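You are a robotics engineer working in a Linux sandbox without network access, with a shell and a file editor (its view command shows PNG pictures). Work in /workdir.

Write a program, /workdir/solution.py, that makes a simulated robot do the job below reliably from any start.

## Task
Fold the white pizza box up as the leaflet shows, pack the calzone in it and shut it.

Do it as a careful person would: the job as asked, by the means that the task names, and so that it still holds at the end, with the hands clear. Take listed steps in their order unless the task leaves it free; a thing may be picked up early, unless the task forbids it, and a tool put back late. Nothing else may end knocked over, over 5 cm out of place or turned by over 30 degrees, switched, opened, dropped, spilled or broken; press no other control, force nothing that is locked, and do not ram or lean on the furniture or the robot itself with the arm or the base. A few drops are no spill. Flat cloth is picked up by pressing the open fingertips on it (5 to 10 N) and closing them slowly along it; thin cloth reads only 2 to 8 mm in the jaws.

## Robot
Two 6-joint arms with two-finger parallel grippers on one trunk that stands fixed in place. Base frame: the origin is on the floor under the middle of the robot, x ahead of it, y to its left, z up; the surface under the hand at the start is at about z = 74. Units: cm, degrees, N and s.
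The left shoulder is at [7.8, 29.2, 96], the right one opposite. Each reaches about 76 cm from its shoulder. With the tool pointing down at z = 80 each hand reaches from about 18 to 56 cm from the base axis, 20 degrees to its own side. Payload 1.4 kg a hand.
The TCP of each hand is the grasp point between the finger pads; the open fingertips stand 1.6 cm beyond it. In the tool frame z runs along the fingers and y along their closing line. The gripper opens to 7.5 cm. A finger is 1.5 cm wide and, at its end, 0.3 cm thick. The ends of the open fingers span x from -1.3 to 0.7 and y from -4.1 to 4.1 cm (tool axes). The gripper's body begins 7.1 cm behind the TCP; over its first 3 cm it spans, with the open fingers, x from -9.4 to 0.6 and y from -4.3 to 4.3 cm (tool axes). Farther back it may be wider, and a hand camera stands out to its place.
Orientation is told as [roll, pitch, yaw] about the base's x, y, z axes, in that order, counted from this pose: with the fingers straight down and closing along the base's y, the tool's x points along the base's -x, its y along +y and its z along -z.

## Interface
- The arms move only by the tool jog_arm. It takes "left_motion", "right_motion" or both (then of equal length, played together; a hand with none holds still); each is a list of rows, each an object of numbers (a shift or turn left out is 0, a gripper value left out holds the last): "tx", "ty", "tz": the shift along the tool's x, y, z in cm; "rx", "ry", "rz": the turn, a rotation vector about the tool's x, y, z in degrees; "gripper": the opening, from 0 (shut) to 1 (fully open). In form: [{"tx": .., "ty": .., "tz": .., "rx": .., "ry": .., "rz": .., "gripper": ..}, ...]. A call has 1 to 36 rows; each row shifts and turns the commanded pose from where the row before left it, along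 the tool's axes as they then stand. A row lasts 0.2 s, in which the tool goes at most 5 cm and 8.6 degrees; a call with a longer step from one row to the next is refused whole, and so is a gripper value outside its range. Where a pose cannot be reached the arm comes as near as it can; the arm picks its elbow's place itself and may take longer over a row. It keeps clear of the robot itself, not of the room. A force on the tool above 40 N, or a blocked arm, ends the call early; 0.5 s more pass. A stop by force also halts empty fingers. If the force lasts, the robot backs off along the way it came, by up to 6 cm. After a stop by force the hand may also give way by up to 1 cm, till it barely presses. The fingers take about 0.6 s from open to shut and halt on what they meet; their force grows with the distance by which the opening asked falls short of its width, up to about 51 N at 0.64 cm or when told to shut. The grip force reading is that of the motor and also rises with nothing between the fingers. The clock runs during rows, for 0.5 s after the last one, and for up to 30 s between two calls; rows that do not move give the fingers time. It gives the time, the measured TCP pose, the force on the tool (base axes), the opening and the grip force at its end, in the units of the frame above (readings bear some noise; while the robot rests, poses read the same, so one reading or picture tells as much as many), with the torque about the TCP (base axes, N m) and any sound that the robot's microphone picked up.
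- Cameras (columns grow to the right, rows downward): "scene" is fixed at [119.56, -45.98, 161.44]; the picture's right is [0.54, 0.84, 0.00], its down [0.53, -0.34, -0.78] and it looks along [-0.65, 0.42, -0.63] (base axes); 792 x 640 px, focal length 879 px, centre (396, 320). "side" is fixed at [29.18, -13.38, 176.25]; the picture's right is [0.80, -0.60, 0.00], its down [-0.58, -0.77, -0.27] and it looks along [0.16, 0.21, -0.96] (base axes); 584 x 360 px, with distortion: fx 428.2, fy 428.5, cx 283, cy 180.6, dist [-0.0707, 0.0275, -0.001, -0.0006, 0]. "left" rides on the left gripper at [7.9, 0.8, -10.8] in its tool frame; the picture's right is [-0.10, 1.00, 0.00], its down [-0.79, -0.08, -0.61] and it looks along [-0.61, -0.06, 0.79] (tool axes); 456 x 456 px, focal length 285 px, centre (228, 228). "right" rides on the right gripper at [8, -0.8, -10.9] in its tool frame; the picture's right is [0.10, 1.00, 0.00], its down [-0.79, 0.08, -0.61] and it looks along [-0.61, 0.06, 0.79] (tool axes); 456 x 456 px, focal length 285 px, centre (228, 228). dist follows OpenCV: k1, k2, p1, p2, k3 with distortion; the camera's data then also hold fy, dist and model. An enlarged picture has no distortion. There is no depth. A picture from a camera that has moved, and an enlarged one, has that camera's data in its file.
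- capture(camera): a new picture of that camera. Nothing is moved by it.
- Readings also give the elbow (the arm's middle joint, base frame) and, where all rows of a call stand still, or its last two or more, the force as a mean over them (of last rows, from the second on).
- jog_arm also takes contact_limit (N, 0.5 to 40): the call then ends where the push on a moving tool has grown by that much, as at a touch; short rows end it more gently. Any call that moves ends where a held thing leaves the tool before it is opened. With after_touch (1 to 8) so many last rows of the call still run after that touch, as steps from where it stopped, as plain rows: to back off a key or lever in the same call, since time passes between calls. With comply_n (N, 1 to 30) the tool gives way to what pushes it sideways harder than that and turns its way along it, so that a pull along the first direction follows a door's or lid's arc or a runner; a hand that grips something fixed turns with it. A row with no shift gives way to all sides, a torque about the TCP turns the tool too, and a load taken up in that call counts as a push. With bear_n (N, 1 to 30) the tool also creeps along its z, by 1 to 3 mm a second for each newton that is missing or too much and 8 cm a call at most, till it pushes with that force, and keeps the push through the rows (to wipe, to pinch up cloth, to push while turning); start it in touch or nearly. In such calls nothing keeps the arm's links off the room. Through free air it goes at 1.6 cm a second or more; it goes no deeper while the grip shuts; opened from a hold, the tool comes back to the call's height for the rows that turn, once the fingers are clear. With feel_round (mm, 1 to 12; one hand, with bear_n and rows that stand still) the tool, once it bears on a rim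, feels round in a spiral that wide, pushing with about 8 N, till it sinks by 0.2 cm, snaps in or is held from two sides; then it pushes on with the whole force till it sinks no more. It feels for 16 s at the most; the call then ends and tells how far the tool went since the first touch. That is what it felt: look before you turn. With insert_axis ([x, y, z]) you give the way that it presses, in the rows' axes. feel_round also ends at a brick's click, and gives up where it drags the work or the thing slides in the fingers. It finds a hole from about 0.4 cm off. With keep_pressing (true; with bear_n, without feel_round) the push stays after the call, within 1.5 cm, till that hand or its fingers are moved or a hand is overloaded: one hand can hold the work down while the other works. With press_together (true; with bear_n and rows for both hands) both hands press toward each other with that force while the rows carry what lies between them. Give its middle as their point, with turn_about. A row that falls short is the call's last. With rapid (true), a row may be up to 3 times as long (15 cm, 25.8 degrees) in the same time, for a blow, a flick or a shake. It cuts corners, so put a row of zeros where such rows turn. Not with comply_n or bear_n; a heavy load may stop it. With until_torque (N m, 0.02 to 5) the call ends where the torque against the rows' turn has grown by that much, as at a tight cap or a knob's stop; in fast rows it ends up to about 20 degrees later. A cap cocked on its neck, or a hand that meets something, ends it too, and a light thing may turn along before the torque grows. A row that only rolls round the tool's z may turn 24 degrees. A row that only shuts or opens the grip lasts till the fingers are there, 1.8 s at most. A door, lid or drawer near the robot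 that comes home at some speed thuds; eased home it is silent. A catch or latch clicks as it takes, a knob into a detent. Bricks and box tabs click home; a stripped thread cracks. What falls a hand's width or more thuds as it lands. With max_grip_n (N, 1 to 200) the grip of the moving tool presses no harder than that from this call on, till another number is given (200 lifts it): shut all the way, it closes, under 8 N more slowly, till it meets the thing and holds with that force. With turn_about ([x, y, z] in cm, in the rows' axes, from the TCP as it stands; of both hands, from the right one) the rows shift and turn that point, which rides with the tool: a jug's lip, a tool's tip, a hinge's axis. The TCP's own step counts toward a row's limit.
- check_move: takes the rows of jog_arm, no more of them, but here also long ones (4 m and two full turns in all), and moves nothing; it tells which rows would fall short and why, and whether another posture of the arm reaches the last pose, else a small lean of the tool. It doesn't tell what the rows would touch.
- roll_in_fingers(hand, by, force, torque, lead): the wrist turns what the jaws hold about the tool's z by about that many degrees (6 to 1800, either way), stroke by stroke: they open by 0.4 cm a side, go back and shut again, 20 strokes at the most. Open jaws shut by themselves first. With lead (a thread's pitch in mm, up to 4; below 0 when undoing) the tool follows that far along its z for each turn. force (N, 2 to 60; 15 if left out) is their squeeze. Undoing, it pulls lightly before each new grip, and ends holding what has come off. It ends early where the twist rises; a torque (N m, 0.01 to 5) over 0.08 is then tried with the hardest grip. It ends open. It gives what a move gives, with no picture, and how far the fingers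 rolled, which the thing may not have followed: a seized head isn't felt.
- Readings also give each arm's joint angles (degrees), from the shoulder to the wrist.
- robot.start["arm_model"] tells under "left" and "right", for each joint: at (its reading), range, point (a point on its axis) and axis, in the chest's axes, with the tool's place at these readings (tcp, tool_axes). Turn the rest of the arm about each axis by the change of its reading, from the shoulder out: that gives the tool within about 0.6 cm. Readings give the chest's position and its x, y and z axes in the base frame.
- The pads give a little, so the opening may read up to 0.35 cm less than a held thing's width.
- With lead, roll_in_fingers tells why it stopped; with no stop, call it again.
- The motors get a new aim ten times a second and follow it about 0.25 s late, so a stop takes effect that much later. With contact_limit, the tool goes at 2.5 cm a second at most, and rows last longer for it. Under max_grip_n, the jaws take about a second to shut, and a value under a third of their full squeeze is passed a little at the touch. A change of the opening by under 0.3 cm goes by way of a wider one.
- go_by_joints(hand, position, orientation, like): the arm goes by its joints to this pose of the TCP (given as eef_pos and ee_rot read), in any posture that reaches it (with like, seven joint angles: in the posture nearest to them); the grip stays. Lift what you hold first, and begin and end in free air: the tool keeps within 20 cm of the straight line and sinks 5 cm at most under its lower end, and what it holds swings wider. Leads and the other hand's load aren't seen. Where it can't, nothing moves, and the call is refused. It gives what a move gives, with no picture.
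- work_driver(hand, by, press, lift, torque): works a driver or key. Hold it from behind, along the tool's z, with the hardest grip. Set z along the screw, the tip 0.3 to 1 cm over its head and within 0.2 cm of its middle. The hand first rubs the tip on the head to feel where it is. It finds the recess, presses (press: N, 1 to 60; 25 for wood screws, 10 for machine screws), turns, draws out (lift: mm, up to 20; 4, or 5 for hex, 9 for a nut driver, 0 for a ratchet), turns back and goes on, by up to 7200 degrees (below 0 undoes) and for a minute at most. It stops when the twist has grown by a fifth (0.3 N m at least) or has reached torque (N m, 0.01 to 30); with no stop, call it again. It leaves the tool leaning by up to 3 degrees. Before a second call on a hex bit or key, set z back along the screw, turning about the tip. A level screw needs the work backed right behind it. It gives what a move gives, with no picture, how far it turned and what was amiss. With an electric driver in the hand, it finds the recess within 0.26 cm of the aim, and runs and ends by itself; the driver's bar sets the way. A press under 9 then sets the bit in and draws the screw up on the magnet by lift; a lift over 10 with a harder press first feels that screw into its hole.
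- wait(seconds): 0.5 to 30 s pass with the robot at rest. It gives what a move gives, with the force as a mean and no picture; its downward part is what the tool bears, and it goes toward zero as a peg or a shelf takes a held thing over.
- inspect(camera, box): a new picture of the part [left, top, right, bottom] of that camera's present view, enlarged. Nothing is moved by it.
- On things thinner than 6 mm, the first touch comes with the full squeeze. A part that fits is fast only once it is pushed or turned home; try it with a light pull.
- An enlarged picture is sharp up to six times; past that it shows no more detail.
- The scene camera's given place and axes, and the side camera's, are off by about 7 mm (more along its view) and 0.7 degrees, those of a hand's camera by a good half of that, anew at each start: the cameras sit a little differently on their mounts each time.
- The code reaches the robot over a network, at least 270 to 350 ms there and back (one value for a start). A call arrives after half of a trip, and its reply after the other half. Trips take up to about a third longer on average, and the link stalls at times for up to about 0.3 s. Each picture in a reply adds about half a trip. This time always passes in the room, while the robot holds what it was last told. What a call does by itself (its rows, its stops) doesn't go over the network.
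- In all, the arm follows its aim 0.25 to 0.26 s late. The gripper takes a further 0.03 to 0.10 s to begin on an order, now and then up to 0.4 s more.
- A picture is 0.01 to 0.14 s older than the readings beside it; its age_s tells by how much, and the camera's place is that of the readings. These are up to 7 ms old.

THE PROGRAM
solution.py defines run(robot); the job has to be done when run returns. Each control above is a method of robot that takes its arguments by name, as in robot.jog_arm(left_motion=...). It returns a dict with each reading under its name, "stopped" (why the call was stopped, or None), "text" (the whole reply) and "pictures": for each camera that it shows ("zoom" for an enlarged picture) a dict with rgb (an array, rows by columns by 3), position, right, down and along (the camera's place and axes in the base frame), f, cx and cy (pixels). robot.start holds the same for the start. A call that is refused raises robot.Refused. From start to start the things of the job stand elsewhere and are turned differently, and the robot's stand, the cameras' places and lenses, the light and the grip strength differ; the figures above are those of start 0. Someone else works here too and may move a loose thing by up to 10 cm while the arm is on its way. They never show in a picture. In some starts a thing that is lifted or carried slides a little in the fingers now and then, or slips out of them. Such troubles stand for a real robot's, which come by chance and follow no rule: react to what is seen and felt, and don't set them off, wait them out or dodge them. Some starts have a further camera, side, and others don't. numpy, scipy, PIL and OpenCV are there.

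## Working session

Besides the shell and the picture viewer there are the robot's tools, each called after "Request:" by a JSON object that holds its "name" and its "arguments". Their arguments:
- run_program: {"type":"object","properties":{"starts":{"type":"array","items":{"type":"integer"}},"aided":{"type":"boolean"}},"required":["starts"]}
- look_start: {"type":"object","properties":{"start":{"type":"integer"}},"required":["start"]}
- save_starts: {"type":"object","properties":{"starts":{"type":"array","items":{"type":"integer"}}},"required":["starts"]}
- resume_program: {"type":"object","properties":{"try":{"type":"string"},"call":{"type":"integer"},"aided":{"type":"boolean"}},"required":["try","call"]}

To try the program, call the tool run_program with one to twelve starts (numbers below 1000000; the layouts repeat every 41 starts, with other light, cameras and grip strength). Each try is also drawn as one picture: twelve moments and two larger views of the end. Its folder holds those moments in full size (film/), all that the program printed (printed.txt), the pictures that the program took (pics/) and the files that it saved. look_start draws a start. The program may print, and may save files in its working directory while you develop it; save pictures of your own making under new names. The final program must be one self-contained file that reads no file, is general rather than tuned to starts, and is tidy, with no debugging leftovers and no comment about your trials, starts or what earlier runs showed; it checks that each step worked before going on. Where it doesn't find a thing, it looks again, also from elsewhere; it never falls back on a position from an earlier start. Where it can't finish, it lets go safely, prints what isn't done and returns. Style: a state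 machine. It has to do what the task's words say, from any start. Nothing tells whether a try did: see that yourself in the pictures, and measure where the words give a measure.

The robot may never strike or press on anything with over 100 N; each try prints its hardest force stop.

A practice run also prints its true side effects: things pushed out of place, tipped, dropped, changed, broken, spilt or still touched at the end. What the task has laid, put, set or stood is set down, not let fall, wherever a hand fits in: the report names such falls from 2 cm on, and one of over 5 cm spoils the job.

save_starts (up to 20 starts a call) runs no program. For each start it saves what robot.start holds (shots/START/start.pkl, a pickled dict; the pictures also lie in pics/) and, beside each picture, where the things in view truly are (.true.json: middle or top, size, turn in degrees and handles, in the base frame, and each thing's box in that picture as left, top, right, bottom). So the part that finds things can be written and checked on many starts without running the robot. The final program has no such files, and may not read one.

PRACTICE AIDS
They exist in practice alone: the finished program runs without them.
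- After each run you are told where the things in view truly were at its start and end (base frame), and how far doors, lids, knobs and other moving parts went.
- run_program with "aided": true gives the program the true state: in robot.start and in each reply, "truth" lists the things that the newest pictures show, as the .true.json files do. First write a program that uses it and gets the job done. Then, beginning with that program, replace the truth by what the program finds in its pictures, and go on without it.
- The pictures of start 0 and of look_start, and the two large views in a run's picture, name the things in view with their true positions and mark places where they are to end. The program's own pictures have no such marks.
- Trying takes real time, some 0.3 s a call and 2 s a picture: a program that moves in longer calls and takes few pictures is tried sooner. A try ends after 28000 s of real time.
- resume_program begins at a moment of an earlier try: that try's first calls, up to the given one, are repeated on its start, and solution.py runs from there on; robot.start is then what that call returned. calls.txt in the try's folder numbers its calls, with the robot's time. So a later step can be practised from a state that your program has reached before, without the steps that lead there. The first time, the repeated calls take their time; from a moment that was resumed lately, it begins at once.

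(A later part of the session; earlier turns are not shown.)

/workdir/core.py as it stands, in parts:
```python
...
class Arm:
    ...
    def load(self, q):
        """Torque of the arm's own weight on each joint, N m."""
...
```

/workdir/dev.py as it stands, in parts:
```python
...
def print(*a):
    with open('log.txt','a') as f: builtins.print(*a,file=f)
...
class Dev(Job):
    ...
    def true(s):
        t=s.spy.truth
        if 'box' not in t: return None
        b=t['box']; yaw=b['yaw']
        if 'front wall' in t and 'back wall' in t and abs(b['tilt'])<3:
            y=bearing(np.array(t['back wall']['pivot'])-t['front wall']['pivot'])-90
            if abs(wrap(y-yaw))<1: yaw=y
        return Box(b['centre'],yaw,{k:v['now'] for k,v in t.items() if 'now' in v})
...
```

Request:
{"name": "run_program", "arguments": {"starts": [135,145,123,128,124,136,147,125], "aided": true}}

```text
start 135: the program ran to its end; ended at 164 s after 89 calls; force stops 0; side effects: none; picture: runs/086_start135/film.png
truly, at the start (base frame, cm): white pizza box middle [33.7, 8.3, 74.1], turned 21.0 degrees; calzone middle [60.5, -4.8, 76.7], turned -93.0 degrees; white pizza box inside top [33.7, 8.4, 74.3], turned 21.0 degrees; white pizza box back wall middle [29.5, 19.3, 74.1], turned to -0.0 degrees (shut 90.0, open 0.0); white pizza box right back ear middle [40.1, 23.3, 74.1], turned to 0.0 degrees (shut 90.0, open 0.0); white pizza box lid middle [25.5, 29.9, 74.1], turned to 0.0 degrees (shut 90.0, open 0.0); white pizza box right side middle [44.3, 12.3, 74.1], turned to 0.0 degrees (shut 90.0, open 0.0); white pizza box right lid wing middle [35.0, 33.9, 74.1], turned to 0.0 degrees (shut 90.0, open 0.0); white pizza box left back ear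 middle [19.0, 15.3, 74.1], turned to 0.0 degrees (shut 90.0, open 0.0); pizza box leaflet middle [54.4, 37.8, 87.3], turned -47.0 degrees; white pizza box left lid wing middle [15.8, 26.6, 74.1], turned to 0.0 degrees (shut 90.0, open 0.0); white pizza box left side middle [23.1, 4.3, 74.1], turned to -0.0 degrees (shut 90.0, open 0.0); white pizza box lid flap middle [21.7, 40.1, 74.1], turned to 0.0 degrees (shut 90.0, open 0.0); white pizza box front wall middle [37.9, -2.8, 74.1], turned to -0.0 degrees (shut 90.0, open 0.0); white pizza box right front ear middle [48.4, 1.3, 74.1], turned to -0.0 degrees (shut 90.0, open 0.0); white pizza box wall top middle [39.0, -5.6, 74.1], turned to -0.0 degrees (shut 90.0, open 0.0)
truly, at the end (base frame, cm): white pizza box middle [33.7, 8.3, 74.1], turned 21.0 degrees; calzone middle [60.1, -5.3, 76.7], turned -93.0 degrees; white pizza box inside top [33.7, 8.4, 74.3], turned 21.0 degrees; serving board middle [60.4, -4.8, 74.6], turned 177.0 degrees; white pizza box right front ear middle [48.4, 1.3, 74.1], turned to -0.0 degrees (shut 90.0, open 0.0); white pizza box inner wall middle [40.0, -8.3, 74.1], turned to -0.0 degrees (shut 90.0, open 0.0); white pizza box wall top middle [39.0, -5.6, 74.1], turned to -0.0 degrees (shut 90.0, open 0.0); white pizza box front wall middle [37.9, -2.8, 74.1], turned to -0.0 degrees (shut 90.0, open 0.0); white pizza box right side middle [44.3, 12.3, 74.1], turned to 0.0 degrees (shut 90.0, open 0.0); white pizza box left front ear middle [27.3, -6.7, 74.1], turned to -0.0 degrees (shut 90.0, open 0.0); white pizza box lid middle [25.5, 29.9, 74.1], turned to 0.0 degrees (shut 90.0, open 0.0); white pizza box right lid wing middle [35.0, 33.9, 74.1], turned to 0.0 degrees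 (shut 90.0, open 0.0); white pizza box back wall middle [29.5, 19.3, 74.1], turned to -0.0 degrees (shut 90.0, open 0.0); pizza box leaflet middle [54.4, 37.8, 87.3], turned -47.0 degrees; white pizza box right back ear middle [40.1, 23.3, 74.1], turned to 0.0 degrees (shut 90.0, open 0.0); white pizza box lid flap middle [21.7, 40.1, 74.1], turned to 0.0 degrees (shut 90.0, open 0.0)
truly, parts that move: white pizza box back wall turns from 90 (shut) to 0 (open) degrees: -0 at the start, -0 to -0 on the way, -0 at the end; white pizza box right back ear turns from 90 (shut) to 0 (open) degrees: 0 at the start, 0 to 0 on the way, 0 at the end; white pizza box lid turns from 90 (shut) to 0 (open) degrees: 0 at the start, 0 to 0 on the way, 0 at the end; white pizza box right side turns from 90 (shut) to 0 (open) degrees: 0 at the start, 0 to 0 on the way, 0 at the end; white pizza box right lid wing turns from 90 (shut) to 0 (open) degrees: 0 at the start, 0 to 0 on the way, 0 at the end; white pizza box left back ear turns from 90 (shut) to 0 (open) degrees: 0 at the start, 0 to 0 on the way, 0 at the end; white pizza box left lid wing turns from 90 (shut) to 0 (open) degrees: 0 at the start, 0 to 0 on the way, 0 at the end; white pizza box left side turns from 90 (shut) to 0 (open) degrees: -0 at the start, -0 to -0 on the way, -0 at the end

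start 145: the program ran to its end; ended at 165 s after 87 calls; force stops 0; side effects: none; picture: runs/086_start145/film.png
truly, at the start (base frame, cm): white pizza box middle [38.5, 2.6, 74.1], turned 48.0 degrees; calzone middle [62.6, -18.0, 76.7], turned -144.0 degrees; white pizza box inside top [38.4, 2.7, 74.3], turned 48.0 degrees; white pizza box back wall middle [29.8, 10.5, 74.1], turned to -0.0 degrees (shut 90.0, open 0.0); white pizza box left back ear middle [22.2, 2.1, 74.1], turned to 0.0 degrees (shut 90.0, open 0.0); white pizza box lid middle [21.4, 18.1, 74.1], turned to 0.0 degrees (shut 90.0, open 0.0); white pizza box left lid wing middle [14.2, 10.7, 74.1], turned to 0.0 degrees (shut 90.0, open 0.0); white pizza box right back ear middle [37.4, 18.9, 74.1], turned to 0.0 degrees (shut 90.0, open 0.0); white pizza box left side middle [30.9, -5.8, 74.1], turned to 0.0 degrees (shut 90.0, open 0.0); white pizza box right lid wing middle [28.1, 26.0, 74.1], turned to 0.0 degrees (shut 90.0, open 0.0); white pizza box right side middle [46.1, 11.0, 74.1], turned to 0.0 degrees (shut 90.0, open 0.0); white pizza box lid flap middle [13.4, 25.4, 74.1], turned to 0.0 degrees (shut 90.0, open 0.0); white pizza box front wall middle [47.3, -5.4, 74.1], turned to -0.0 degrees (shut 90.0, open 0.0); white pizza box left front ear middle [39.6, -13.7, 74.1], turned to -0.0 degrees (shut 90.0, open 0.0); white pizza box wall top middle [49.5, -7.4, 74.1], turned to -0.0 degrees (shut 90.0, open 0.0); white pizza box right front ear middle [54.8, 3.1, 74.1], turned to -0.0 degrees (shut 90.0, open 0.0)
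truly, at the end (base frame, cm): white pizza box middle [38.5, 2.6, 74.1], turned 48.0 degrees; calzone middle [61.7, -17.9, 76.7], turned -144.0 degrees; white pizza box inside top [38.4, 2.7, 74.3], turned 48.0 degrees; serving board middle [62.6, -17.9, 74.6], turned 126.0 degrees; white pizza box right lid wing middle [28.1, 26.0, 74.1], turned to 0.0 degrees (shut 90.0, open 0.0); white pizza box inner wall middle [51.7, -9.3, 74.1], turned to -0.0 degrees (shut 90.0, open 0.0); white pizza box lid middle [21.4, 18.1, 74.1], turned to 0.0 degrees (shut 90.0, open 0.0); white pizza box wall top middle [49.5, -7.4, 74.1], turned to -0.0 degrees (shut 90.0, open 0.0); white pizza box lid flap middle [13.4, 25.4, 74.1], turned to 0.0 degrees (shut 90.0, open 0.0); white pizza box right back ear middle [37.4, 18.9, 74.1], turned to 0.0 degrees (shut 90.0, open 0.0); white pizza box front wall middle [47.3, -5.4, 74.1], turned to -0.0 degrees (shut 90.0, open 0.0); white pizza box back wall middle [29.8, 10.5, 74.1], turned to -0.0 degrees (shut 90.0, open 0.0); white pizza box left front ear middle [39.6, -13.7, 74.1], turned to -0.0 degrees (shut 90.0, open 0.0); white pizza box right front ear middle [54.8, 3.1, 74.1], turned to -0.0 degrees (shut 90.0, open 0.0); white pizza box left lid wing middle [14.2, 10.7, 74.1], turned to 0.0 degrees (shut 90.0, open 0.0); white pizza box left back ear middle [22.2, 2.1, 74.1], turned to 0.0 degrees (shut 90.0, open 0.0)
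truly, parts that move: white pizza box back wall turns from 90 (shut) to 0 (open) degrees: -0 at the start, -0 to -0 on the way, -0 at the end; white pizza box left back ear turns from 90 (shut) to 0 (open) degrees: 0 at the start, 0 to 0 on the way, 0 at the end; white pizza box lid turns from 90 (shut) to 0 (open) degrees: 0 at the start, 0 to 0 on the way, 0 at the end; white pizza box left lid wing turns from 90 (shut) to 0 (open) degrees: 0 at the start, 0 to 0 on the way, 0 at the end; white pizza box right back ear turns from 90 (shut) to 0 (open) degrees: 0 at the start, 0 to 0 on the way, 0 at the end; white pizza box left side turns from 90 (shut) to 0 (open) degrees: 0 at the start, 0 to 0 on the way, 0 at the end; white pizza box right lid wing turns from 90 (shut) to 0 (open) degrees: 0 at the start, 0 to 0 on the way, 0 at the end; white pizza box right side turns from 90 (shut) to 0 (open) degrees: 0 at the start, 0 to 0 on the way, 0 at the end

start 123: the program ran to its end; ended at 181 s after 90 calls; force stops 0; side effects: none; picture: runs/086_start123/film.png
truly, at the start (base frame, cm): white pizza box middle [35.4, 15.1, 74.1], turned 70.0 degrees; calzone middle [58.7, -9.1, 76.7], turned -80.0 degrees; white pizza box inside top [35.2, 15.1, 74.3], turned 70.0 degrees; white pizza box right side middle [39.3, 25.7, 74.1], turned to 0.0 degrees (shut 90.0, open 0.0); white pizza box right back ear middle [28.2, 29.7, 74.1], turned to 0.0 degrees (shut 90.0, open 0.0); white pizza box back wall middle [24.3, 19.1, 74.1], turned to -0.0 degrees (shut 90.0, open 0.0); pizza box leaflet middle [56.5, 37.6, 87.3], turned -55.0 degrees; white pizza box right front ear middle [50.3, 21.6, 74.1], turned to -0.0 degrees (shut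 90.0, open 0.0); white pizza box right lid wing middle [16.9, 32.8, 74.1], turned to 0.0 degrees (shut 90.0, open 0.0); white pizza box front wall middle [46.5, 11.0, 74.1], turned to -0.0 degrees (shut 90.0, open 0.0); white pizza box lid middle [13.7, 23.0, 74.1], turned to 0.0 degrees (shut 90.0, open 0.0); white pizza box left side middle [31.5, 4.5, 74.1], turned to 0.0 degrees (shut 90.0, open 0.0); white pizza box left back ear middle [20.5, 8.5, 74.1], turned to 0.0 degrees (shut 90.0, open 0.0); white pizza box wall top middle [49.3, 10.0, 74.1], turned to -0.0 degrees (shut 90.0, open 0.0); white pizza box inner wall middle [52.1, 9.0, 74.1], turned to -0.0 degrees (shut 90.0, open 0.0); white pizza box left lid wing middle [9.8, 13.5, 74.1], turned to 0.0 degrees (shut 90.0, open 0.0)
truly, at the end (base frame, cm): white pizza box middle [35.4, 15.1, 74.1], turned 70.0 degrees; calzone middle [59.2, -8.6, 76.7], turned -76.0 degrees; white pizza box inside top [35.2, 15.1, 74.3], turned 70.0 degrees; serving board middle [58.7, -9.1, 74.6], turned -170.0 degrees; white pizza box left front ear middle [42.5, 0.4, 74.1], turned to -0.0 degrees (shut 90.0, open 0.0); white pizza box inner wall middle [52.1, 9.0, 74.1], turned to -0.0 degrees (shut 90.0, open 0.0); white pizza box wall top middle [49.3, 10.0, 74.1], turned to -0.0 degrees (shut 90.0, open 0.0); white pizza box front wall middle [46.5, 11.0, 74.1], turned to -0.0 degrees (shut 90.0, open 0.0); white pizza box left side middle [31.5, 4.5, 74.1], turned to 0.0 degrees (shut 90.0, open 0.0); white pizza box right back ear middle [28.2, 29.7, 74.1], turned to 0.0 degrees (shut 90.0, open 0.0); white pizza box right side middle [39.3, 25.7, 74.1], turned to 0.0 degrees (shut 90.0, open 0.0); white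 pizza box back wall middle [24.3, 19.1, 74.1], turned to -0.0 degrees (shut 90.0, open 0.0); pizza box leaflet middle [56.5, 37.6, 87.3], turned -55.0 degrees; white pizza box right front ear middle [50.3, 21.6, 74.1], turned to -0.0 degrees (shut 90.0, open 0.0); white pizza box right lid wing middle [16.9, 32.8, 74.1], turned to 0.0 degrees (shut 90.0, open 0.0); white pizza box lid middle [13.7, 23.0, 74.1], turned to 0.0 degrees (shut 90.0, open 0.0)
truly, parts that move: white pizza box right side turns from 90 (shut) to 0 (open) degrees: 0 at the start, 0 to 0 on the way, 0 at the end; white pizza box right back ear turns from 90 (shut) to 0 (open) degrees: 0 at the start, 0 to 0 on the way, 0 at the end; white pizza box back wall turns from 90 (shut) to 0 (open) degrees: -0 at the start, -0 to -0 on the way, -0 at the end; white pizza box right front ear turns from 90 (shut) to 0 (open) degrees: -0 at the start, -0 to -0 on the way, -0 at the end; white pizza box right lid wing turns from 90 (shut) to 0 (open) degrees: 0 at the start, 0 to 0 on the way, 0 at the end; white pizza box front wall turns from 90 (shut) to 0 (open) degrees: -0 at the start, -0 to -0 on the way, -0 at the end; white pizza box lid turns from 90 (shut) to 0 (open) degrees: 0 at the start, 0 to 0 on the way, 0 at the end; white pizza box left side turns from 90 (shut) to 0 (open) degrees: 0 at the start, 0 to 0 on the way, 0 at the end

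start 128: the program ran to its end; ended at 160 s after 86 calls; force stops 0; side effects: none; picture: runs/086_start128/film.png
truly, at the start (base frame, cm): white pizza box middle [29.2, 7.2, 74.1], turned 46.0 degrees; calzone middle [66.6, -18.4, 76.7], turned 19.0 degrees; white pizza box inside top [29.1, 7.3, 74.3], turned 46.0 degrees; white pizza box right side middle [37.1, 15.3, 74.1], turned to 0.0 degrees (shut 90.0, open 0.0); white pizza box right back ear middle [28.7, 23.5, 74.1], turned to 0.0 degrees (shut 90.0, open 0.0); pizza box leaflet middle [57.9, 22.4, 87.3], turned -42.0 degrees; white pizza box right front ear middle [45.5, 7.0, 74.1], turned to -0.0 degrees (shut 90.0, open 0.0); white pizza box back wall middle [20.8, 15.5, 74.1], turned to -0.0 degrees (shut 90.0, open 0.0); white pizza box right lid wing middle [19.6, 31.0, 74.1], turned to 0.0 degrees (shut 90.0, open 0.0); white pizza box front wall middle [37.7, -1.1, 74.1], turned to -0.0 degrees (shut 90.0, open 0.0); white pizza box wall top middle [39.8, -3.2, 74.1], turned to -0.0 degrees (shut 90.0, open 0.0); white pizza box lid middle [12.7, 23.4, 74.1], turned to 0.0 degrees (shut 90.0, open 0.0); white pizza box inner wall middle [41.9, -5.2, 74.1], turned to -0.0 degrees (shut 90.0, open 0.0); white pizza box left side middle [21.3, -0.9, 74.1], turned to 0.0 degrees (shut 90.0, open 0.0); white pizza box left back ear middle [12.9, 7.3, 74.1], turned to 0.0 degrees (shut 90.0, open 0.0); white pizza box left front ear middle [29.7, -9.1, 74.1], turned to -0.0 degrees (shut 90.0, open 0.0)
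truly, at the end (base frame, cm): white pizza box middle [29.2, 7.2, 74.1], turned 46.0 degrees; calzone middle [68.1, -19.2, 76.7], turned 45.0 degrees; white pizza box inside top [29.1, 7.3, 74.3], turned 46.0 degrees; serving board middle [66.6, -18.5, 74.6], turned -71.0 degrees; white pizza box right lid wing middle [19.6, 31.0, 74.1], turned to 0.0 degrees (shut 90.0, open 0.0); white pizza box lid middle [12.7, 23.4, 74.1], turned to 0.0 degrees (shut 90.0, open 0.0); white pizza box lid flap middle [4.9, 31.0, 74.1], turned to 0.0 degrees (shut 90.0, open 0.0); white pizza box right back ear middle [28.7, 23.5, 74.1], turned to 0.0 degrees (shut 90.0, open 0.0); white pizza box back wall middle [20.8, 15.5, 74.1], turned to -0.0 degrees (shut 90.0, open 0.0); white pizza box left lid wing middle [5.3, 16.3, 74.1], turned to 0.0 degrees (shut 90.0, open 0.0); white pizza box inner wall middle [41.9, -5.2, 74.1], turned to -0.0 degrees (shut 90.0, open 0.0); white pizza box left back ear middle [12.9, 7.3, 74.1], turned to 0.0 degrees (shut 90.0, open 0.0); white pizza box right side middle [37.1, 15.3, 74.1], turned to 0.0 degrees (shut 90.0, open 0.0); white pizza box wall top middle [39.8, -3.2, 74.1], turned to -0.0 degrees (shut 90.0, open 0.0); white pizza box front wall middle [37.7, -1.1, 74.1], turned to -0.0 degrees (shut 90.0, open 0.0); white pizza box right front ear middle [45.5, 7.0, 74.1], turned to -0.0 degrees (shut 90.0, open 0.0)
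truly, parts that move: white pizza box right side turns from 90 (shut) to 0 (open) degrees: 0 at the start, 0 to 0 on the way, 0 at the end; white pizza box right back ear turns from 90 (shut) to 0 (open) degrees: 0 at the start, 0 to 0 on the way, 0 at the end; white pizza box right front ear turns from 90 (shut) to 0 (open) degrees: -0 at the start, -0 to -0 on the way, -0 at the end; white pizza box back wall turns from 90 (shut) to 0 (open) degrees: -0 at the start, -0 to -0 on the way, -0 at the end; white pizza box right lid wing turns from 90 (shut) to 0 (open) degrees: 0 at the start, 0 to 0 on the way, 0 at the end; white pizza box front wall turns from 90 (shut) to 0 (open) degrees: -0 at the start, -0 to -0 on the way, -0 at the end; white pizza box wall top turns from 90 (shut) to 0 (open) degrees: -0 at the start, -0 to -0 on the way, -0 at the end; white pizza box lid turns from 90 (shut) to 0 (open) degrees: 0 at the start, 0 to 0 on the way, 0 at the end

start 124: the program ran to its end; ended at 167 s after 91 calls; force stops 0; side effects: none; picture: runs/086_start124/film.png
truly, at the start (base frame, cm): white pizza box middle [46.9, 19.1, 74.1], turned 75.0 degrees; calzone middle [69.1, -7.4, 76.7], turned 170.0 degrees; white pizza box inside top [46.7, 19.2, 74.3], turned 75.0 degrees; white pizza box back wall middle [35.5, 22.2, 74.1], turned to -0.0 degrees (shut 90.0, open 0.0); white pizza box right back ear middle [38.5, 33.1, 74.1], turned to 0.0 degrees (shut 90.0, open 0.0); white pizza box lid middle [24.6, 25.2, 74.1], turned to 0.0 degrees (shut 90.0, open 0.0); white pizza box right lid wing middle [26.9, 35.2, 74.1], turned to 0.0 degrees (shut 90.0, open 0.0); white pizza box left back ear middle [32.6, 11.3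, 74.1], turned to 0.0 degrees (shut 90.0, open 0.0); white pizza box right side middle [49.9, 30.0, 74.1], turned to 0.0 degrees (shut 90.0, open 0.0); white pizza box left lid wing middle [21.5, 15.4, 74.1], turned to 0.0 degrees (shut 90.0, open 0.0); white pizza box lid flap middle [14.1, 28.0, 74.1], turned to 0.0 degrees (shut 90.0, open 0.0); white pizza box left side middle [43.9, 8.2, 74.1], turned to 0.0 degrees (shut 90.0, open 0.0); white pizza box front wall middle [58.3, 16.0, 74.1], turned to -0.0 degrees (shut 90.0, open 0.0); white pizza box right front ear middle [61.2, 26.9, 74.1], turned to -0.0 degrees (shut 90.0, open 0.0); white pizza box wall top middle [61.2, 15.2, 74.1], turned to -0.0 degrees (shut 90.0, open 0.0); pizza box leaflet middle [64.3, 44.3, 87.3], turned -47.0 degrees
truly, at the end (base frame, cm): white pizza box middle [46.9, 19.1, 74.1], turned 75.0 degrees; calzone middle [70.5, -6.8, 76.7], turned 179.0 degrees; white pizza box inside top [46.7, 19.2, 74.3], turned 75.0 degrees; serving board middle [69.1, -7.3, 74.6], turned 80.0 degrees; white pizza box left front ear middle [55.3, 5.1, 74.1], turned to -0.0 degrees (shut 90.0, open 0.0); white pizza box inner wall middle [64.0, 14.5, 74.1], turned to -0.0 degrees (shut 90.0, open 0.0); white pizza box wall top middle [61.2, 15.2, 74.1], turned to -0.0 degrees (shut 90.0, open 0.0); white pizza box front wall middle [58.3, 16.0, 74.1], turned to -0.0 degrees (shut 90.0, open 0.0); white pizza box left side middle [43.9, 8.2, 74.1], turned to 0.0 degrees (shut 90.0, open 0.0); white pizza box right lid wing middle [26.9, 35.2, 74.1], turned to 0.0 degrees (shut 90.0, open 0.0); white pizza box right front ear middle [61.2, 26.9, 74.1], turned to -0.0 degrees (shut 90.0, open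 0.0); white pizza box right back ear middle [38.5, 33.1, 74.1], turned to 0.0 degrees (shut 90.0, open 0.0); white pizza box left back ear middle [32.6, 11.3, 74.1], turned to 0.0 degrees (shut 90.0, open 0.0); white pizza box lid middle [24.6, 25.2, 74.1], turned to 0.0 degrees (shut 90.0, open 0.0); white pizza box lid flap middle [14.1, 28.0, 74.1], turned to 0.0 degrees (shut 90.0, open 0.0); white pizza box back wall middle [35.5, 22.2, 74.1], turned to -0.0 degrees (shut 90.0, open 0.0)
truly, parts that move: white pizza box back wall turns from 90 (shut) to 0 (open) degrees: -0 at the start, -0 to -0 on the way, -0 at the end; white pizza box right back ear turns from 90 (shut) to 0 (open) degrees: 0 at the start, 0 to 0 on the way, 0 at the end; white pizza box lid turns from 90 (shut) to 0 (open) degrees: 0 at the start, 0 to 0 on the way, 0 at the end; white pizza box right lid wing turns from 90 (shut) to 0 (open) degrees: 0 at the start, 0 to 0 on the way, 0 at the end; white pizza box left back ear turns from 90 (shut) to 0 (open) degrees: 0 at the start, 0 to 0 on the way, 0 at the end; white pizza box right side turns from 90 (shut) to 0 (open) degrees: 0 at the start, 0 to 0 on the way, 0 at the end; white pizza box left lid wing turns from 90 (shut) to 0 (open) degrees: 0 at the start, 0 to 0 on the way, 0 at the end; white pizza box lid flap turns from 90 (shut) to 0 (open) degrees: 0 at the start, 0 to 0 on the way, 0 at the end

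start 136: the program ran to its end; ended at 174 s after 88 calls; force stops 0; side effects: none; picture: runs/086_start136/film.png
truly, at the start (base frame, cm): white pizza box middle [24.7, 16.4, 74.1], turned 38.0 degrees; calzone middle [61.5, -6.5, 76.7], turned 107.0 degrees; white pizza box inside top [24.6, 16.6, 74.3], turned 38.0 degrees; white pizza box right side middle [33.6, 23.5, 74.1], turned to 0.0 degrees (shut 90.0, open 0.0); white pizza box right back ear middle [26.3, 32.7, 74.1], turned to 0.0 degrees (shut 90.0, open 0.0); white pizza box right front ear middle [40.9, 14.3, 74.1], turned to -0.0 degrees (shut 90.0, open 0.0); white pizza box back wall middle [17.4, 25.7, 74.1], turned to -0.0 degrees (shut 90.0, open 0.0); white pizza box front wall middle [32.1, 7.2, 74.1], turned to -0.0 degrees (shut 90.0, open 0.0); white pizza box wall top middle [33.9, 4.8, 74.1], turned to -0.0 degrees (shut 90.0, open 0.0); white pizza box left side middle [15.9, 9.4, 74.1], turned to -0.0 degrees (shut 90.0, open 0.0); white pizza box inner wall middle [35.8, 2.5, 74.1], turned to -0.0 degrees (shut 90.0, open 0.0); white pizza box right lid wing middle [18.2, 41.2, 74.1], turned to 0.0 degrees (shut 90.0, open 0.0); white pizza box left back ear middle [8.6, 18.6, 74.1], turned to 0.0 degrees (shut 90.0, open 0.0); white pizza box lid middle [10.4, 34.6, 74.1], turned to 0.0 degrees (shut 90.0, open 0.0); white pizza box left front ear middle [23.2, 0.2, 74.1], turned to -0.0 degrees (shut 90.0, open 0.0); pizza box leaflet middle [54.8, 45.6, 87.3], turned -36.0 degrees
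truly, at the end (base frame, cm): white pizza box middle [24.7, 16.4, 74.1], turned 38.0 degrees; calzone middle [63.1, -6.8, 76.7], turned 110.0 degrees; white pizza box inside top [24.6, 16.6, 74.3], turned 38.0 degrees; serving board middle [61.5, -6.5, 74.6], turned 17.0 degrees; white pizza box inner wall middle [35.8, 2.5, 74.1], turned to -0.0 degrees (shut 90.0, open 0.0); white pizza box right front ear middle [40.9, 14.3, 74.1], turned to -0.0 degrees (shut 90.0, open 0.0); white pizza box wall top middle [33.9, 4.8, 74.1], turned to -0.0 degrees (shut 90.0, open 0.0); white pizza box front wall middle [32.1, 7.2, 74.1], turned to -0.0 degrees (shut 90.0, open 0.0); white pizza box right side middle [33.6, 23.5, 74.1], turned to 0.0 degrees (shut 90.0, open 0.0); white pizza box left front ear middle [23.2, 0.2, 74.1], turned to -0.0 degrees (shut 90.0, open 0.0)
truly, parts that move: white pizza box right side turns from 90 (shut) to 0 (open) degrees: 0 at the start, 0 to 0 on the way, 0 at the end; white pizza box right back ear turns from 90 (shut) to 0 (open) degrees: 0 at the start, 0 to 0 on the way, 0 at the end; white pizza box right front ear turns from 90 (shut) to 0 (open) degrees: -0 at the start, -0 to -0 on the way, -0 at the end; white pizza box back wall turns from 90 (shut) to 0 (open) degrees: -0 at the start, -0 to -0 on the way, -0 at the end; white pizza box front wall turns from 90 (shut) to 0 (open) degrees: -0 at the start, -0 to -0 on the way, -0 at the end; white pizza box wall top turns from 90 (shut) to 0 (open) degrees: -0 at the start, -0 to -0 on the way, -0 at the end; white pizza box left side turns from 90 (shut) to 0 (open) degrees: -0 at the start, -0 to -0 on the way, -0 at the end; white pizza box inner wall turns from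 90 (shut) to 0 (open) degrees: -0 at the start, -0 to -0 on the way, -0 at the end

start 147: the program ran to its end; ended at 165 s after 87 calls; force stops 0; side effects: none; picture: runs/086_start147/film.png
truly, at the start (base frame, cm): white pizza box middle [38.6, 12.9, 74.1], turned 17.0 degrees; calzone middle [67.9, -21.3, 76.7], turned 134.0 degrees; white pizza box inside top [38.6, 13.1, 74.3], turned 17.0 degrees; white pizza box back wall middle [35.2, 24.2, 74.1], turned to -0.0 degrees (shut 90.0, open 0.0); white pizza box left back ear middle [24.4, 20.8, 74.1], turned to 0.0 degrees (shut 90.0, open 0.0); white pizza box left side middle [27.8, 9.6, 74.1], turned to 0.0 degrees (shut 90.0, open 0.0); white pizza box right back ear middle [46.0, 27.4, 74.1], turned to 0.0 degrees (shut 90.0, open 0.0); white pizza box right side middle [49.5, 16.2, 74.1], turned to 0.0 degrees (shut 90.0, open 0.0); white pizza box lid middle [31.9, 35.0, 74.1], turned to 0.0 degrees (shut 90.0, open 0.0); white pizza box left lid wing middle [21.9, 32.3, 74.1], turned to 0.0 degrees (shut 90.0, open 0.0); white pizza box front wall middle [42.1, 1.6, 74.1], turned to -0.0 degrees (shut 90.0, open 0.0); white pizza box right lid wing middle [41.6, 38.3, 74.1], turned to 0.0 degrees (shut 90.0, open 0.0); white pizza box left front ear middle [31.3, -1.7, 74.1], turned to -0.0 degrees (shut 90.0, open 0.0); white pizza box wall top middle [43.0, -1.3, 74.1], turned to -0.0 degrees (shut 90.0, open 0.0); white pizza box right front ear middle [52.9, 5.0, 74.1], turned to -0.0 degrees (shut 90.0, open 0.0); white pizza box inner wall middle [43.8, -4.1, 74.1], turned to -0.0 degrees (shut 90.0, open 0.0)
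truly, at the end (base frame, cm): white pizza box middle [38.6, 12.9, 74.1], turned 17.0 degrees; calzone middle [68.2, -20.6, 76.7], turned 133.0 degrees; white pizza box inside top [38.6, 13.1, 74.3], turned 17.0 degrees; serving board middle [67.9, -21.3, 74.6], turned 44.0 degrees; white pizza box lid middle [31.9, 35.0, 74.1], turned to 0.0 degrees (shut 90.0, open 0.0); white pizza box left lid wing middle [21.9, 32.3, 74.1], turned to 0.0 degrees (shut 90.0, open 0.0); white pizza box lid flap middle [28.7, 45.4, 74.1], turned to 0.0 degrees (shut 90.0, open 0.0); white pizza box right lid wing middle [41.6, 38.3, 74.1], turned to 0.0 degrees (shut 90.0, open 0.0); white pizza box back wall middle [35.2, 24.2, 74.1], turned to -0.0 degrees (shut 90.0, open 0.0); white pizza box left back ear middle [24.4, 20.8, 74.1], turned to 0.0 degrees (shut 90.0, open 0.0); white pizza box right back ear middle [46.0, 27.4, 74.1], turned to 0.0 degrees (shut 90.0, open 0.0); white pizza box inner wall middle [43.8, -4.1, 74.1], turned to -0.0 degrees (shut 90.0, open 0.0); white pizza box right front ear middle [52.9, 5.0, 74.1], turned to -0.0 degrees (shut 90.0, open 0.0); white pizza box wall top middle [43.0, -1.3, 74.1], turned to -0.0 degrees (shut 90.0, open 0.0); white pizza box front wall middle [42.1, 1.6, 74.1], turned to -0.0 degrees (shut 90.0, open 0.0); white pizza box left side middle [27.8, 9.6, 74.1], turned to 0.0 degrees (shut 90.0, open 0.0)
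truly, parts that move: white pizza box back wall turns from 90 (shut) to 0 (open) degrees: -0 at the start, -0 to -0 on the way, -0 at the end; white pizza box left back ear turns from 90 (shut) to 0 (open) degrees: 0 at the start, 0 to 0 on the way, 0 at the end; white pizza box left side turns from 90 (shut) to 0 (open) degrees: 0 at the start, 0 to 0 on the way, 0 at the end; white pizza box right back ear turns from 90 (shut) to 0 (open) degrees: 0 at the start, 0 to 0 on the way, 0 at the end; white pizza box right side turns from 90 (shut) to 0 (open) degrees: 0 at the start, 0 to 0 on the way, 0 at the end; white pizza box lid turns from 90 (shut) to 0 (open) degrees: 0 at the start, 0 to 0 on the way, 0 at the end; white pizza box left lid wing turns from 90 (shut) to 0 (open) degrees: 0 at the start, 0 to 0 on the way, 0 at the end; white pizza box front wall turns from 90 (shut) to 0 (open) degrees: -0 at the start, -0 to -0 on the way, -0 at the end

start 125: the program ran to its end; ended at 179 s after 88 calls; force stops 0; side effects: none; picture: runs/086_start125/film.png
truly, at the start (base frame, cm): white pizza box middle [37.8, 5.1, 74.1], turned 16.0 degrees; calzone middle [70.5, -13.7, 76.7], turned -47.0 degrees; white pizza box inside top [37.7, 5.3, 74.3], turned 16.0 degrees; white pizza box back wall middle [34.5, 16.5, 74.1], turned to -0.0 degrees (shut 90.0, open 0.0); white pizza box right back ear middle [45.4, 19.5, 74.1], turned to 0.0 degrees (shut 90.0, open 0.0); white pizza box lid middle [31.4, 27.4, 74.1], turned to 0.0 degrees (shut 90.0, open 0.0); white pizza box left back ear middle [23.7, 13.3, 74.1], turned to 0.0 degrees (shut 90.0, open 0.0); white pizza box right lid wing middle [41.2, 30.5, 74.1], turned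 to 0.0 degrees (shut 90.0, open 0.0); white pizza box left lid wing middle [21.5, 24.9, 74.1], turned to 0.0 degrees (shut 90.0, open 0.0); white pizza box left front ear middle [30.1, -9.3, 74.1], turned to -0.0 degrees (shut 90.0, open 0.0); white pizza box right side middle [48.6, 8.2, 74.1], turned to 0.0 degrees (shut 90.0, open 0.0); white pizza box left side middle [26.9, 2.0, 74.1], turned to -0.0 degrees (shut 90.0, open 0.0); white pizza box wall top middle [41.8, -9.1, 74.1], turned to -0.0 degrees (shut 90.0, open 0.0); white pizza box front wall middle [41.0, -6.3, 74.1], turned to -0.0 degrees (shut 90.0, open 0.0); white pizza box inner wall middle [42.6, -12.0, 74.1], turned to -0.0 degrees (shut 90.0, open 0.0); white pizza box lid flap middle [28.5, 37.8, 74.1], turned to 0.0 degrees (shut 90.0, open 0.0)
truly, at the end (base frame, cm): white pizza box middle [37.8, 5.1, 74.1], turned 16.0 degrees; calzone middle [70.9, -13.4, 76.7], turned -52.0 degrees; white pizza box inside top [37.7, 5.3, 74.3], turned 16.0 degrees; serving board middle [70.5, -13.8, 74.6], turned -137.0 degrees; white pizza box right front ear middle [51.8, -3.1, 74.1], turned to -0.0 degrees (shut 90.0, open 0.0); white pizza box inner wall middle [42.6, -12.0, 74.1], turned to -0.0 degrees (shut 90.0, open 0.0); white pizza box wall top middle [41.8, -9.1, 74.1], turned to -0.0 degrees (shut 90.0, open 0.0); white pizza box front wall middle [41.0, -6.3, 74.1], turned to -0.0 degrees (shut 90.0, open 0.0); white pizza box right side middle [48.6, 8.2, 74.1], turned to 0.0 degrees (shut 90.0, open 0.0); white pizza box lid middle [31.4, 27.4, 74.1], turned to 0.0 degrees (shut 90.0, open 0.0); white pizza box lid flap middle [28.5, 37.8, 74.1], turned to 0.0 degrees (shut 90.0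, open 0.0); white pizza box right lid wing middle [41.2, 30.5, 74.1], turned to 0.0 degrees (shut 90.0, open 0.0); white pizza box left lid wing middle [21.5, 24.9, 74.1], turned to 0.0 degrees (shut 90.0, open 0.0); white pizza box back wall middle [34.5, 16.5, 74.1], turned to -0.0 degrees (shut 90.0, open 0.0); white pizza box left front ear middle [30.1, -9.3, 74.1], turned to -0.0 degrees (shut 90.0, open 0.0); white pizza box right back ear middle [45.4, 19.5, 74.1], turned to 0.0 degrees (shut 90.0, open 0.0)
truly, parts that move: white pizza box back wall turns from 90 (shut) to 0 (open) degrees: -0 at the start, -0 to -0 on the way, -0 at the end; white pizza box right back ear turns from 90 (shut) to 0 (open) degrees: 0 at the start, 0 to 0 on the way, 0 at the end; white pizza box lid turns from 90 (shut) to 0 (open) degrees: 0 at the start, 0 to 0 on the way, 0 at the end; white pizza box left back ear turns from 90 (shut) to 0 (open) degrees: 0 at the start, 0 to 0 on the way, 0 at the end; white pizza box right lid wing turns from 90 (shut) to 0 (open) degrees: 0 at the start, 0 to 0 on the way, 0 at the end; white pizza box left lid wing turns from 90 (shut) to 0 (open) degrees: 0 at the start, 0 to 0 on the way, 0 at the end; white pizza box left front ear turns from 90 (shut) to 0 (open) degrees: -0 at the start, -0 to -0 on the way, -0 at the end; white pizza box right side turns from 90 (shut) to 0 (open) degrees: 0 at the start, 0 to 0 on the way, 0 at the end
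```

```bash
cd /workdir; for n in 135 145 128 124 125; do echo == $n; grep -E '!!|Troub|calzone|axes' runs/086_start$n/log.txt | awk '/calzone/{c=$0;next} /axes/{print c,$0;next} {print}' | cut -c1-170; sed -e 's/goal([^)]*) //' -e 's/ pack//' -e 's/ f([^)]*)//' -e 's/ b([^)]*)//' -e 's/rot([^)]*)//' runs/086_start$n/trace.txt | awk 'NR>1' | head -7 | cut -c1-150; done; for n in 123 136 147; do grep -c 'left the tool' runs/086_start$n/log.txt; done
```

```text
== 135
   calzone (60.2 -5.2 75.2 -100.8) ([60.5, -4.8, 76.7], -93.0)    axes [-0.77  0.   -0.64] right
   calzone (60.0 -5.8 75.2 -96.6) ([60.2, -5.1, 76.7], -94.0)    axes [-0.76 -0.1  -0.64] right
53 r lag(0.0 -0.3 0.0)  w7.50 | cz[60.5, -4.8, 76.7] -93.0 tip(60.2 -4.3 76.1) 
56 r lag(-0.1 -0.3 0.2)  w5.33 | cz[60.4, -4.8, 76.7] -93.0 tip(60.3 -4.3 76.0) 
59 r lag(0.4 -0.4 1.4)  w5.33 | cz[59.7, -5.2, 76.9] -93.0 tip(59.7 -5.0 76.2) 
61 r lag(0.3 -0.4 1.3)  w5.33 | cz[59.7, -5.3, 77.0] -93.0 tip(59.7 -5.0 76.3) 
64 r lag(0.2 0.0 0.2)  w5.33 | cz[60.2, -5.1, 76.7] -94.0 tip(60.1 -4.7 75.9) 
66 r lag(0.1 -0.3 0.9)  w7.50 | cz[60.2, -5.1, 76.7] -94.0 tip(59.5 -7.5 82.1) 
74 r lag(-0.1 -0.1 -0.7)  w7.50 | cz[60.2, -5.1, 76.7] -94.0 tip(59.9 -6.3 79.9) 
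== 145
   calzone (62.6 -16.7 75.2 41.7) ([62.6, -18.0, 76.7], -144.0)    axes [-0.64  0.   -0.77] right
   calzone (62.3 -16.6 75.2 37.0) ([62.2, -18.0, 76.7], -144.0)    axes [-0.5   0.   -0.87] right
51 r lag(-0.2 0.1 -0.1)  w7.50 | cz[62.6, -18.0, 76.7] -144.0 tip(63.2 -16.4 76.1) 
54 r lag(-0.4 0.2 -0.1)  w4.83 | cz[62.6, -17.9, 76.7] -144.0 tip(63.4 -16.2 76.2) 
57 r lag(0.1 -0.2 1.0)  w4.83 | cz[61.5, -18.1, 77.0] -144.0 tip(62.4 -16.7 76.5) 
59 r lag(0.0 -0.2 1.0)  w4.83 | cz[61.5, -18.1, 77.0] -144.0 tip(62.4 -16.6 76.5) 
62 r lag(-0.1 -0.0 -0.1)  w4.83 | cz[62.2, -18.0, 76.7] -144.0 tip(63.1 -16.3 76.1) 
64 r lag(-0.6 0.1 0.3)  w7.50 | cz[62.2, -18.0, 76.7] -144.0 tip(61.6 -17.7 82.8) 
72 r lag(0.2 -0.3 0.1)  w7.50 | cz[62.2, -18.0, 76.7] -144.0 tip(61.7 -16.8 78.7) 
== 128
   calzone (65.1 -19.8 75.2 15.5) ([66.6, -18.4, 76.7], 19.0)    axes [-0.64  0.   -0.77] right
   calzone (65.0 -20.1 75.2 29.1) ([66.9, -18.4, 76.7], 26.0)    axes [-0.64  0.   -0.77] right
50 r lag(0.1 0.4 -0.3)  w7.50 | cz[66.6, -18.4, 76.7] 19.0 tip(67.3 -19.6 76.4) 
53 r lag(-0.8 0.9 -1.2)  w0.00 | cz[66.6, -18.6, 76.7] 27.0 tip(68.3 -19.4 77.2) 
56 r lag(-0.2 0.5 0.2)  w0.00 | cz[66.5, -18.6, 76.7] 27.0 tip(67.0 -19.6 77.3) 
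58 r lag(-0.2 0.5 0.2)  w0.00 | cz[66.5, -18.6, 76.7] 27.0 tip(67.0 -19.6 77.3) 
61 r lag(-0.5 0.9 -1.2)  w0.00 | cz[66.9, -18.5, 76.7] 27.0 tip(68.1 -19.5 77.2) 
63 r lag(-0.3 0.4 0.1)  w7.48 | cz[66.9, -18.4, 76.7] 26.0 tip(65.1 -20.0 83.0) 
71 r lag(0.2 -0.2 -0.3)  w7.48 | cz[66.9, -18.4, 76.7] 26.0 tip(64.3 -20.4 79.1) 
== 124
   calzone (68.1 -7.2 75.2 -13.1) ([69.1, -7.4, 76.7], 170.0)    axes [-0.76  0.1  -0.64] right
   calzone (68.4 -7.0 75.2 -16.9) ([69.1, -7.1, 76.7], 166.0)    axes [-0.76  0.1  -0.64] right
  !! 81 ['stopped in row 2 (right hand): the held thing left the tool; the commanded pose is now the measured one']
53 r lag(-0.1 0.2 -0.1)  w7.50 | cz[69.1, -7.4, 76.7] 170.0 tip(67.5 -6.9 76.7) 
56 r lag(-0.1 0.4 -0.1)  w4.86 | cz[69.3, -7.0, 76.7] 167.0 tip(67.7 -7.0 76.6) 
59 r lag(0.3 0.2 1.0)  w4.86 | cz[68.4, -7.4, 76.8] 167.0 tip(66.7 -7.2 77.0) 
61 r lag(0.3 0.2 1.0)  w4.86 | cz[68.4, -7.4, 76.8] 167.0 tip(66.7 -7.2 77.0) 
64 r lag(-0.0 0.2 -0.2)  w4.86 | cz[69.2, -7.0, 76.8] 167.0 tip(67.5 -7.0 76.7) 
66 r lag(0.0 0.6 0.3)  w7.48 | cz[69.1, -7.1, 76.7] 166.0 tip(64.7 -6.7 83.0) 
74 r lag(-0.1 0.1 -0.8)  w7.48 | cz[69.1, -7.1, 76.7] 166.0 tip(66.4 -6.5 80.0) 
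== 125
   calzone (68.5 -11.8 75.2 -44.1) ([70.5, -13.7, 76.7], -47.0)    axes [-0.75  0.21 -0.63] right
   calzone (69.1 -11.5 75.2 -53.0) ([70.9, -13.4, 76.7], -52.0)    axes [-0.7   0.41 -0.59] right
52 r lag(0.1 -0.0 0.0)  w7.48 | cz[70.5, -13.7, 76.7] -47.0 tip(68.9 -12.1 76.9) 
55 r lag(-0.2 0.1 -0.2)  w0.00 | cz[70.9, -13.4, 76.7] -52.0 tip(69.3 -12.1 77.1) 
58 r lag(-0.2 0.3 0.4)  w0.00 | cz[70.9, -13.4, 76.7] -52.0 tip(68.7 -12.0 77.9) 
60 r lag(-0.1 0.3 0.5)  w0.00 | cz[70.9, -13.4, 76.7] -52.0 tip(68.7 -12.0 77.8) 
63 r lag(-0.1 0.0 -0.1)  w0.00 | cz[70.9, -13.4, 76.7] -52.0 tip(69.2 -12.0 77.0) 
65 r lag(-0.4 0.2 0.4)  w7.48 | cz[70.9, -13.4, 76.7] -52.0 tip(66.5 -10.9 83.2) 
73 r lag(0.2 -0.1 -0.5)  w7.48 | cz[70.9, -13.4, 76.7] -52.0 tip(69.1 -12.4 80.8) 
0
1
0
```

```bash
cd /workdir; python3 - <<'E'
from PIL import Image
import glob
rows=[(128,(51,54)),(125,(53,56)),(145,(52,55)),(124,(54,57))]
W=Image.new('RGB',(1400,700))
for k,(n,cs) in enumerate(rows):
    fs=sorted(glob.glob(f'runs/086_start{n}/pics/*_right.png'),key=lambda f:int(f.split('/')[-1].split('_')[0]))
    fs=fs[-(10 if n!=124 else 10):]
    print(n,[f.split('/')[-1] for f in fs])
    for j,f in enumerate(fs[1:3]): W.paste(Image.open(f).convert('RGB').crop((80,60,380,360)).resize((350,350)),(k*350,j*350))
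W.save('/tmp/a.png')
E
grep -A5 gauge runs/086_start128/log.txt runs/086_start125/log.txt -h
```

```text
128 ['057_right.png', '060_right.png', '065_right.png', '069_right.png', '074_right.png', '082_right.png', '084_right.png', '089_right.png', '093_right.png', '098_right.png']
125 ['058_right.png', '062_right.png', '067_right.png', '071_right.png', '076_right.png', '084_right.png', '086_right.png', '091_right.png', '094_right.png', '099_right.png']
145 ['058_right.png', '061_right.png', '066_right.png', '069_right.png', '074_right.png', '082_right.png', '084_right.png', '089_right.png', '092_right.png', '097_right.png']
124 ['058_right.png', '063_right.png', '068_right.png', '071_right.png', '076_right.png', '084_right.png', '086_right.png', '091_right.png', '094_right.png', '101_right.png']
   gauge [-0.11 -0.17 -0.49]
    scene (0.3 -0.5 0.1 -0.1 -0.7 -0.3)
    side (-0.0 -0.1 -0.3 0.1 -0.3 0.1)
    left (0.2 -0.3 0.1 -0.6 -0.6 -0.5 -0.8 -1.4 0.4 -1.2 -1.4 -1.9 0.0 0.1 0.1 0.4 0.4 -0.0)
    right (-0.1 -0.4 0.0 0.2 -0.2 0.1 -0.6 -0.5 -0.4 0.1 0.2 -0.5 0.0 0.1 0.1 0.9 -0.0 -0.0)
#40 t97 cpu10 CREASE_FRONT
--
   gauge [-0.42  1.03  1.7 ]
    scene (-0.0 -0.3 1.4 0.8 0.1 0.5)
    side (0.7 0.5 0.7 0.3 0.5 -0.1)
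    left (0.0 0.0 0.0 0.3 -0.3 -0.0 2.6 0.5 -1.5 3.8 0.4 -1.2 0.0 0.0 0.2 0.4 0.5 -0.0)
    right (-0.2 0.1 0.1 0.1 0.4 -0.4 0.6 -2.0 0.6 -3.4 -2.8 3.7 0.0 0.1 0.3 0.8 1.1 -0.0)
#41 t108 cpu11 CREASE_FRONT
```

View /tmp/a.png

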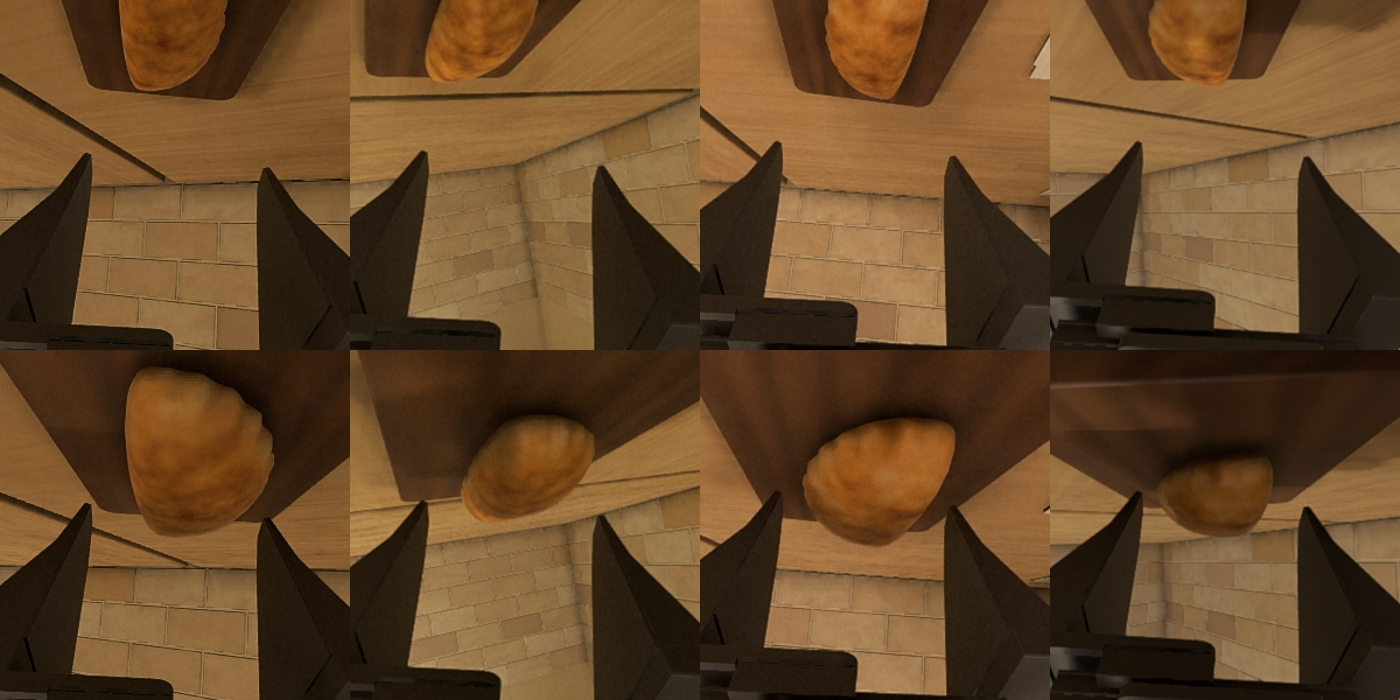

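```bash
cd /workdir; sed -n 200,240p src/h_see.py; python3 - <<'E'
import json,glob
for n in (0,5,9,14):
    for f in glob.glob(f'/workdir/shots/{n}/pics/*scene*.true.json')+glob.glob(f'/workdir/shots/{n}/*scene*.true.json'):
        t=json.load(open(f)); t=t if isinstance(t,list) else t.get('things',t)
        print([x for x in t if x['name']=='calzone'])
E
python3 - <<'E'
from PIL import Image
import glob
fs=[sorted(glob.glob(f'/workdir/runs/086_start{n}/pics/*_right.png'))[k] for n,k in ((135,-9),(135,-8),(123,-9),(123,-8),(136,-9),(136,-8))]
W=Image.new('RGB',(1500,250))
for k,f in enumerate(fs): W.paste(Image.open(f).convert('RGB').crop((68,0,388,320)).resize((250,250)),(k*250,0))
W.save('/tmp/a.png')
E
```

```text
    while True:
        apart = max(step[0] * 0.8, 0.6)
        scores = np.concatenate([contrast(views, images, shape, places[k:k + 1000], apart)
                                 for k in range(0, len(places), 1000)])
        order = np.argsort(-scores)
        if step[0] <= finest:
            return places[order[0]], scores[order[0]]
        step /= 2
        places = np.unique((places[order[:int(20 * step[0]) + 2], None] + around * step).reshape(-1, 3).round(3), axis=0)


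def contrast(views, images, shape, places, apart):
    """From 0 to 1, how well a shape at each of these places stands out in the images that show it."""
    pairs = shape.points + shape.outs * np.array([-apart, apart])[:, None, None]
    points = np.float32(pairs @ inverse(turn(Z, places[:, 2]))[:, None] + (places * [1, 1, 0] + Z * TABLE)[:, None, None])
    total, count = 0, 0
    for view, image in zip(views, images):
        inner, outer = np.moveaxis(view.sample(image, view.project(points)), 1, 0)
        total = total + np.nan_to_num(np.clip((inner - outer) / 0.35, -1, 1))
        count = count + np.isfinite(inner - outer)
    return (total / (count + 0.3)).mean(-1)


def shape_of(box, names=NAMES):
    """The edges of some panels as they show from far above."""
    box = Box((0, 0), 0, box.angles)
    edges = edges_of(box, Z * 500, names)
    return Shape(edges.points[::4] - Z * TABLE, edges.across[::4])


BOARD_SHAPE = rim_of([(10, -6, 1), (10, 6, 1), (-10, 6, 1), (-10, -6, 1)], 2)
LEAFLET_SHAPE = rim_of([(-21, -9.65, 0), (21, -9.65, 0), (21, 3.85, 26.5), (-21, 3.85, 26.5)], 3)
EDGE_SHAPE = Shape(Y * np.arange(-45, 46, 2.5)[:, None], np.tile(-X, (37, 1)))
CALZONE_SHAPE = rim_of(level(np.arange(0, 360, 20)) * [6.2, 2.75, 0] + Z * 2.4, 0.9)
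[{'name': 'calzone', 'centre': [58.7, -9.1, 76.7], 'size': [12.4, 5.5, 3.0], 'yaw': -80.0, 'tilt': 0, 'foot_top_z': [75.2, 78.2], 'box': [343, 459, 426, 524]}]
[{'name': 'calzone', 'centre': [66.6, -18.5, 76.7], 'size': [12.4, 5.5, 3.0], 'yaw': 19.0, 'tilt': 0, 'foot_top_z': [75.2, 78.2], 'box': [598, 485, 745, 535]}]
[{'name': 'calzone', 'centre': [60.4, -15.1, 76.7], 'size': [12.4, 5.5, 3.0], 'yaw': 172.0, 'tilt': 0, 'foot_top_z': [75.2, 78.2], 'box': [388, 196, 444, 224]}]
[{'name': 'calzone', 'centre': [70.5, -17.0, 76.7], 'size': [12.4, 5.5, 3.0], 'yaw': 92.0, 'tilt': 0, 'foot_top_z': [75.2, 78.2], 'box': [500, 403, 538, 459]}]
```

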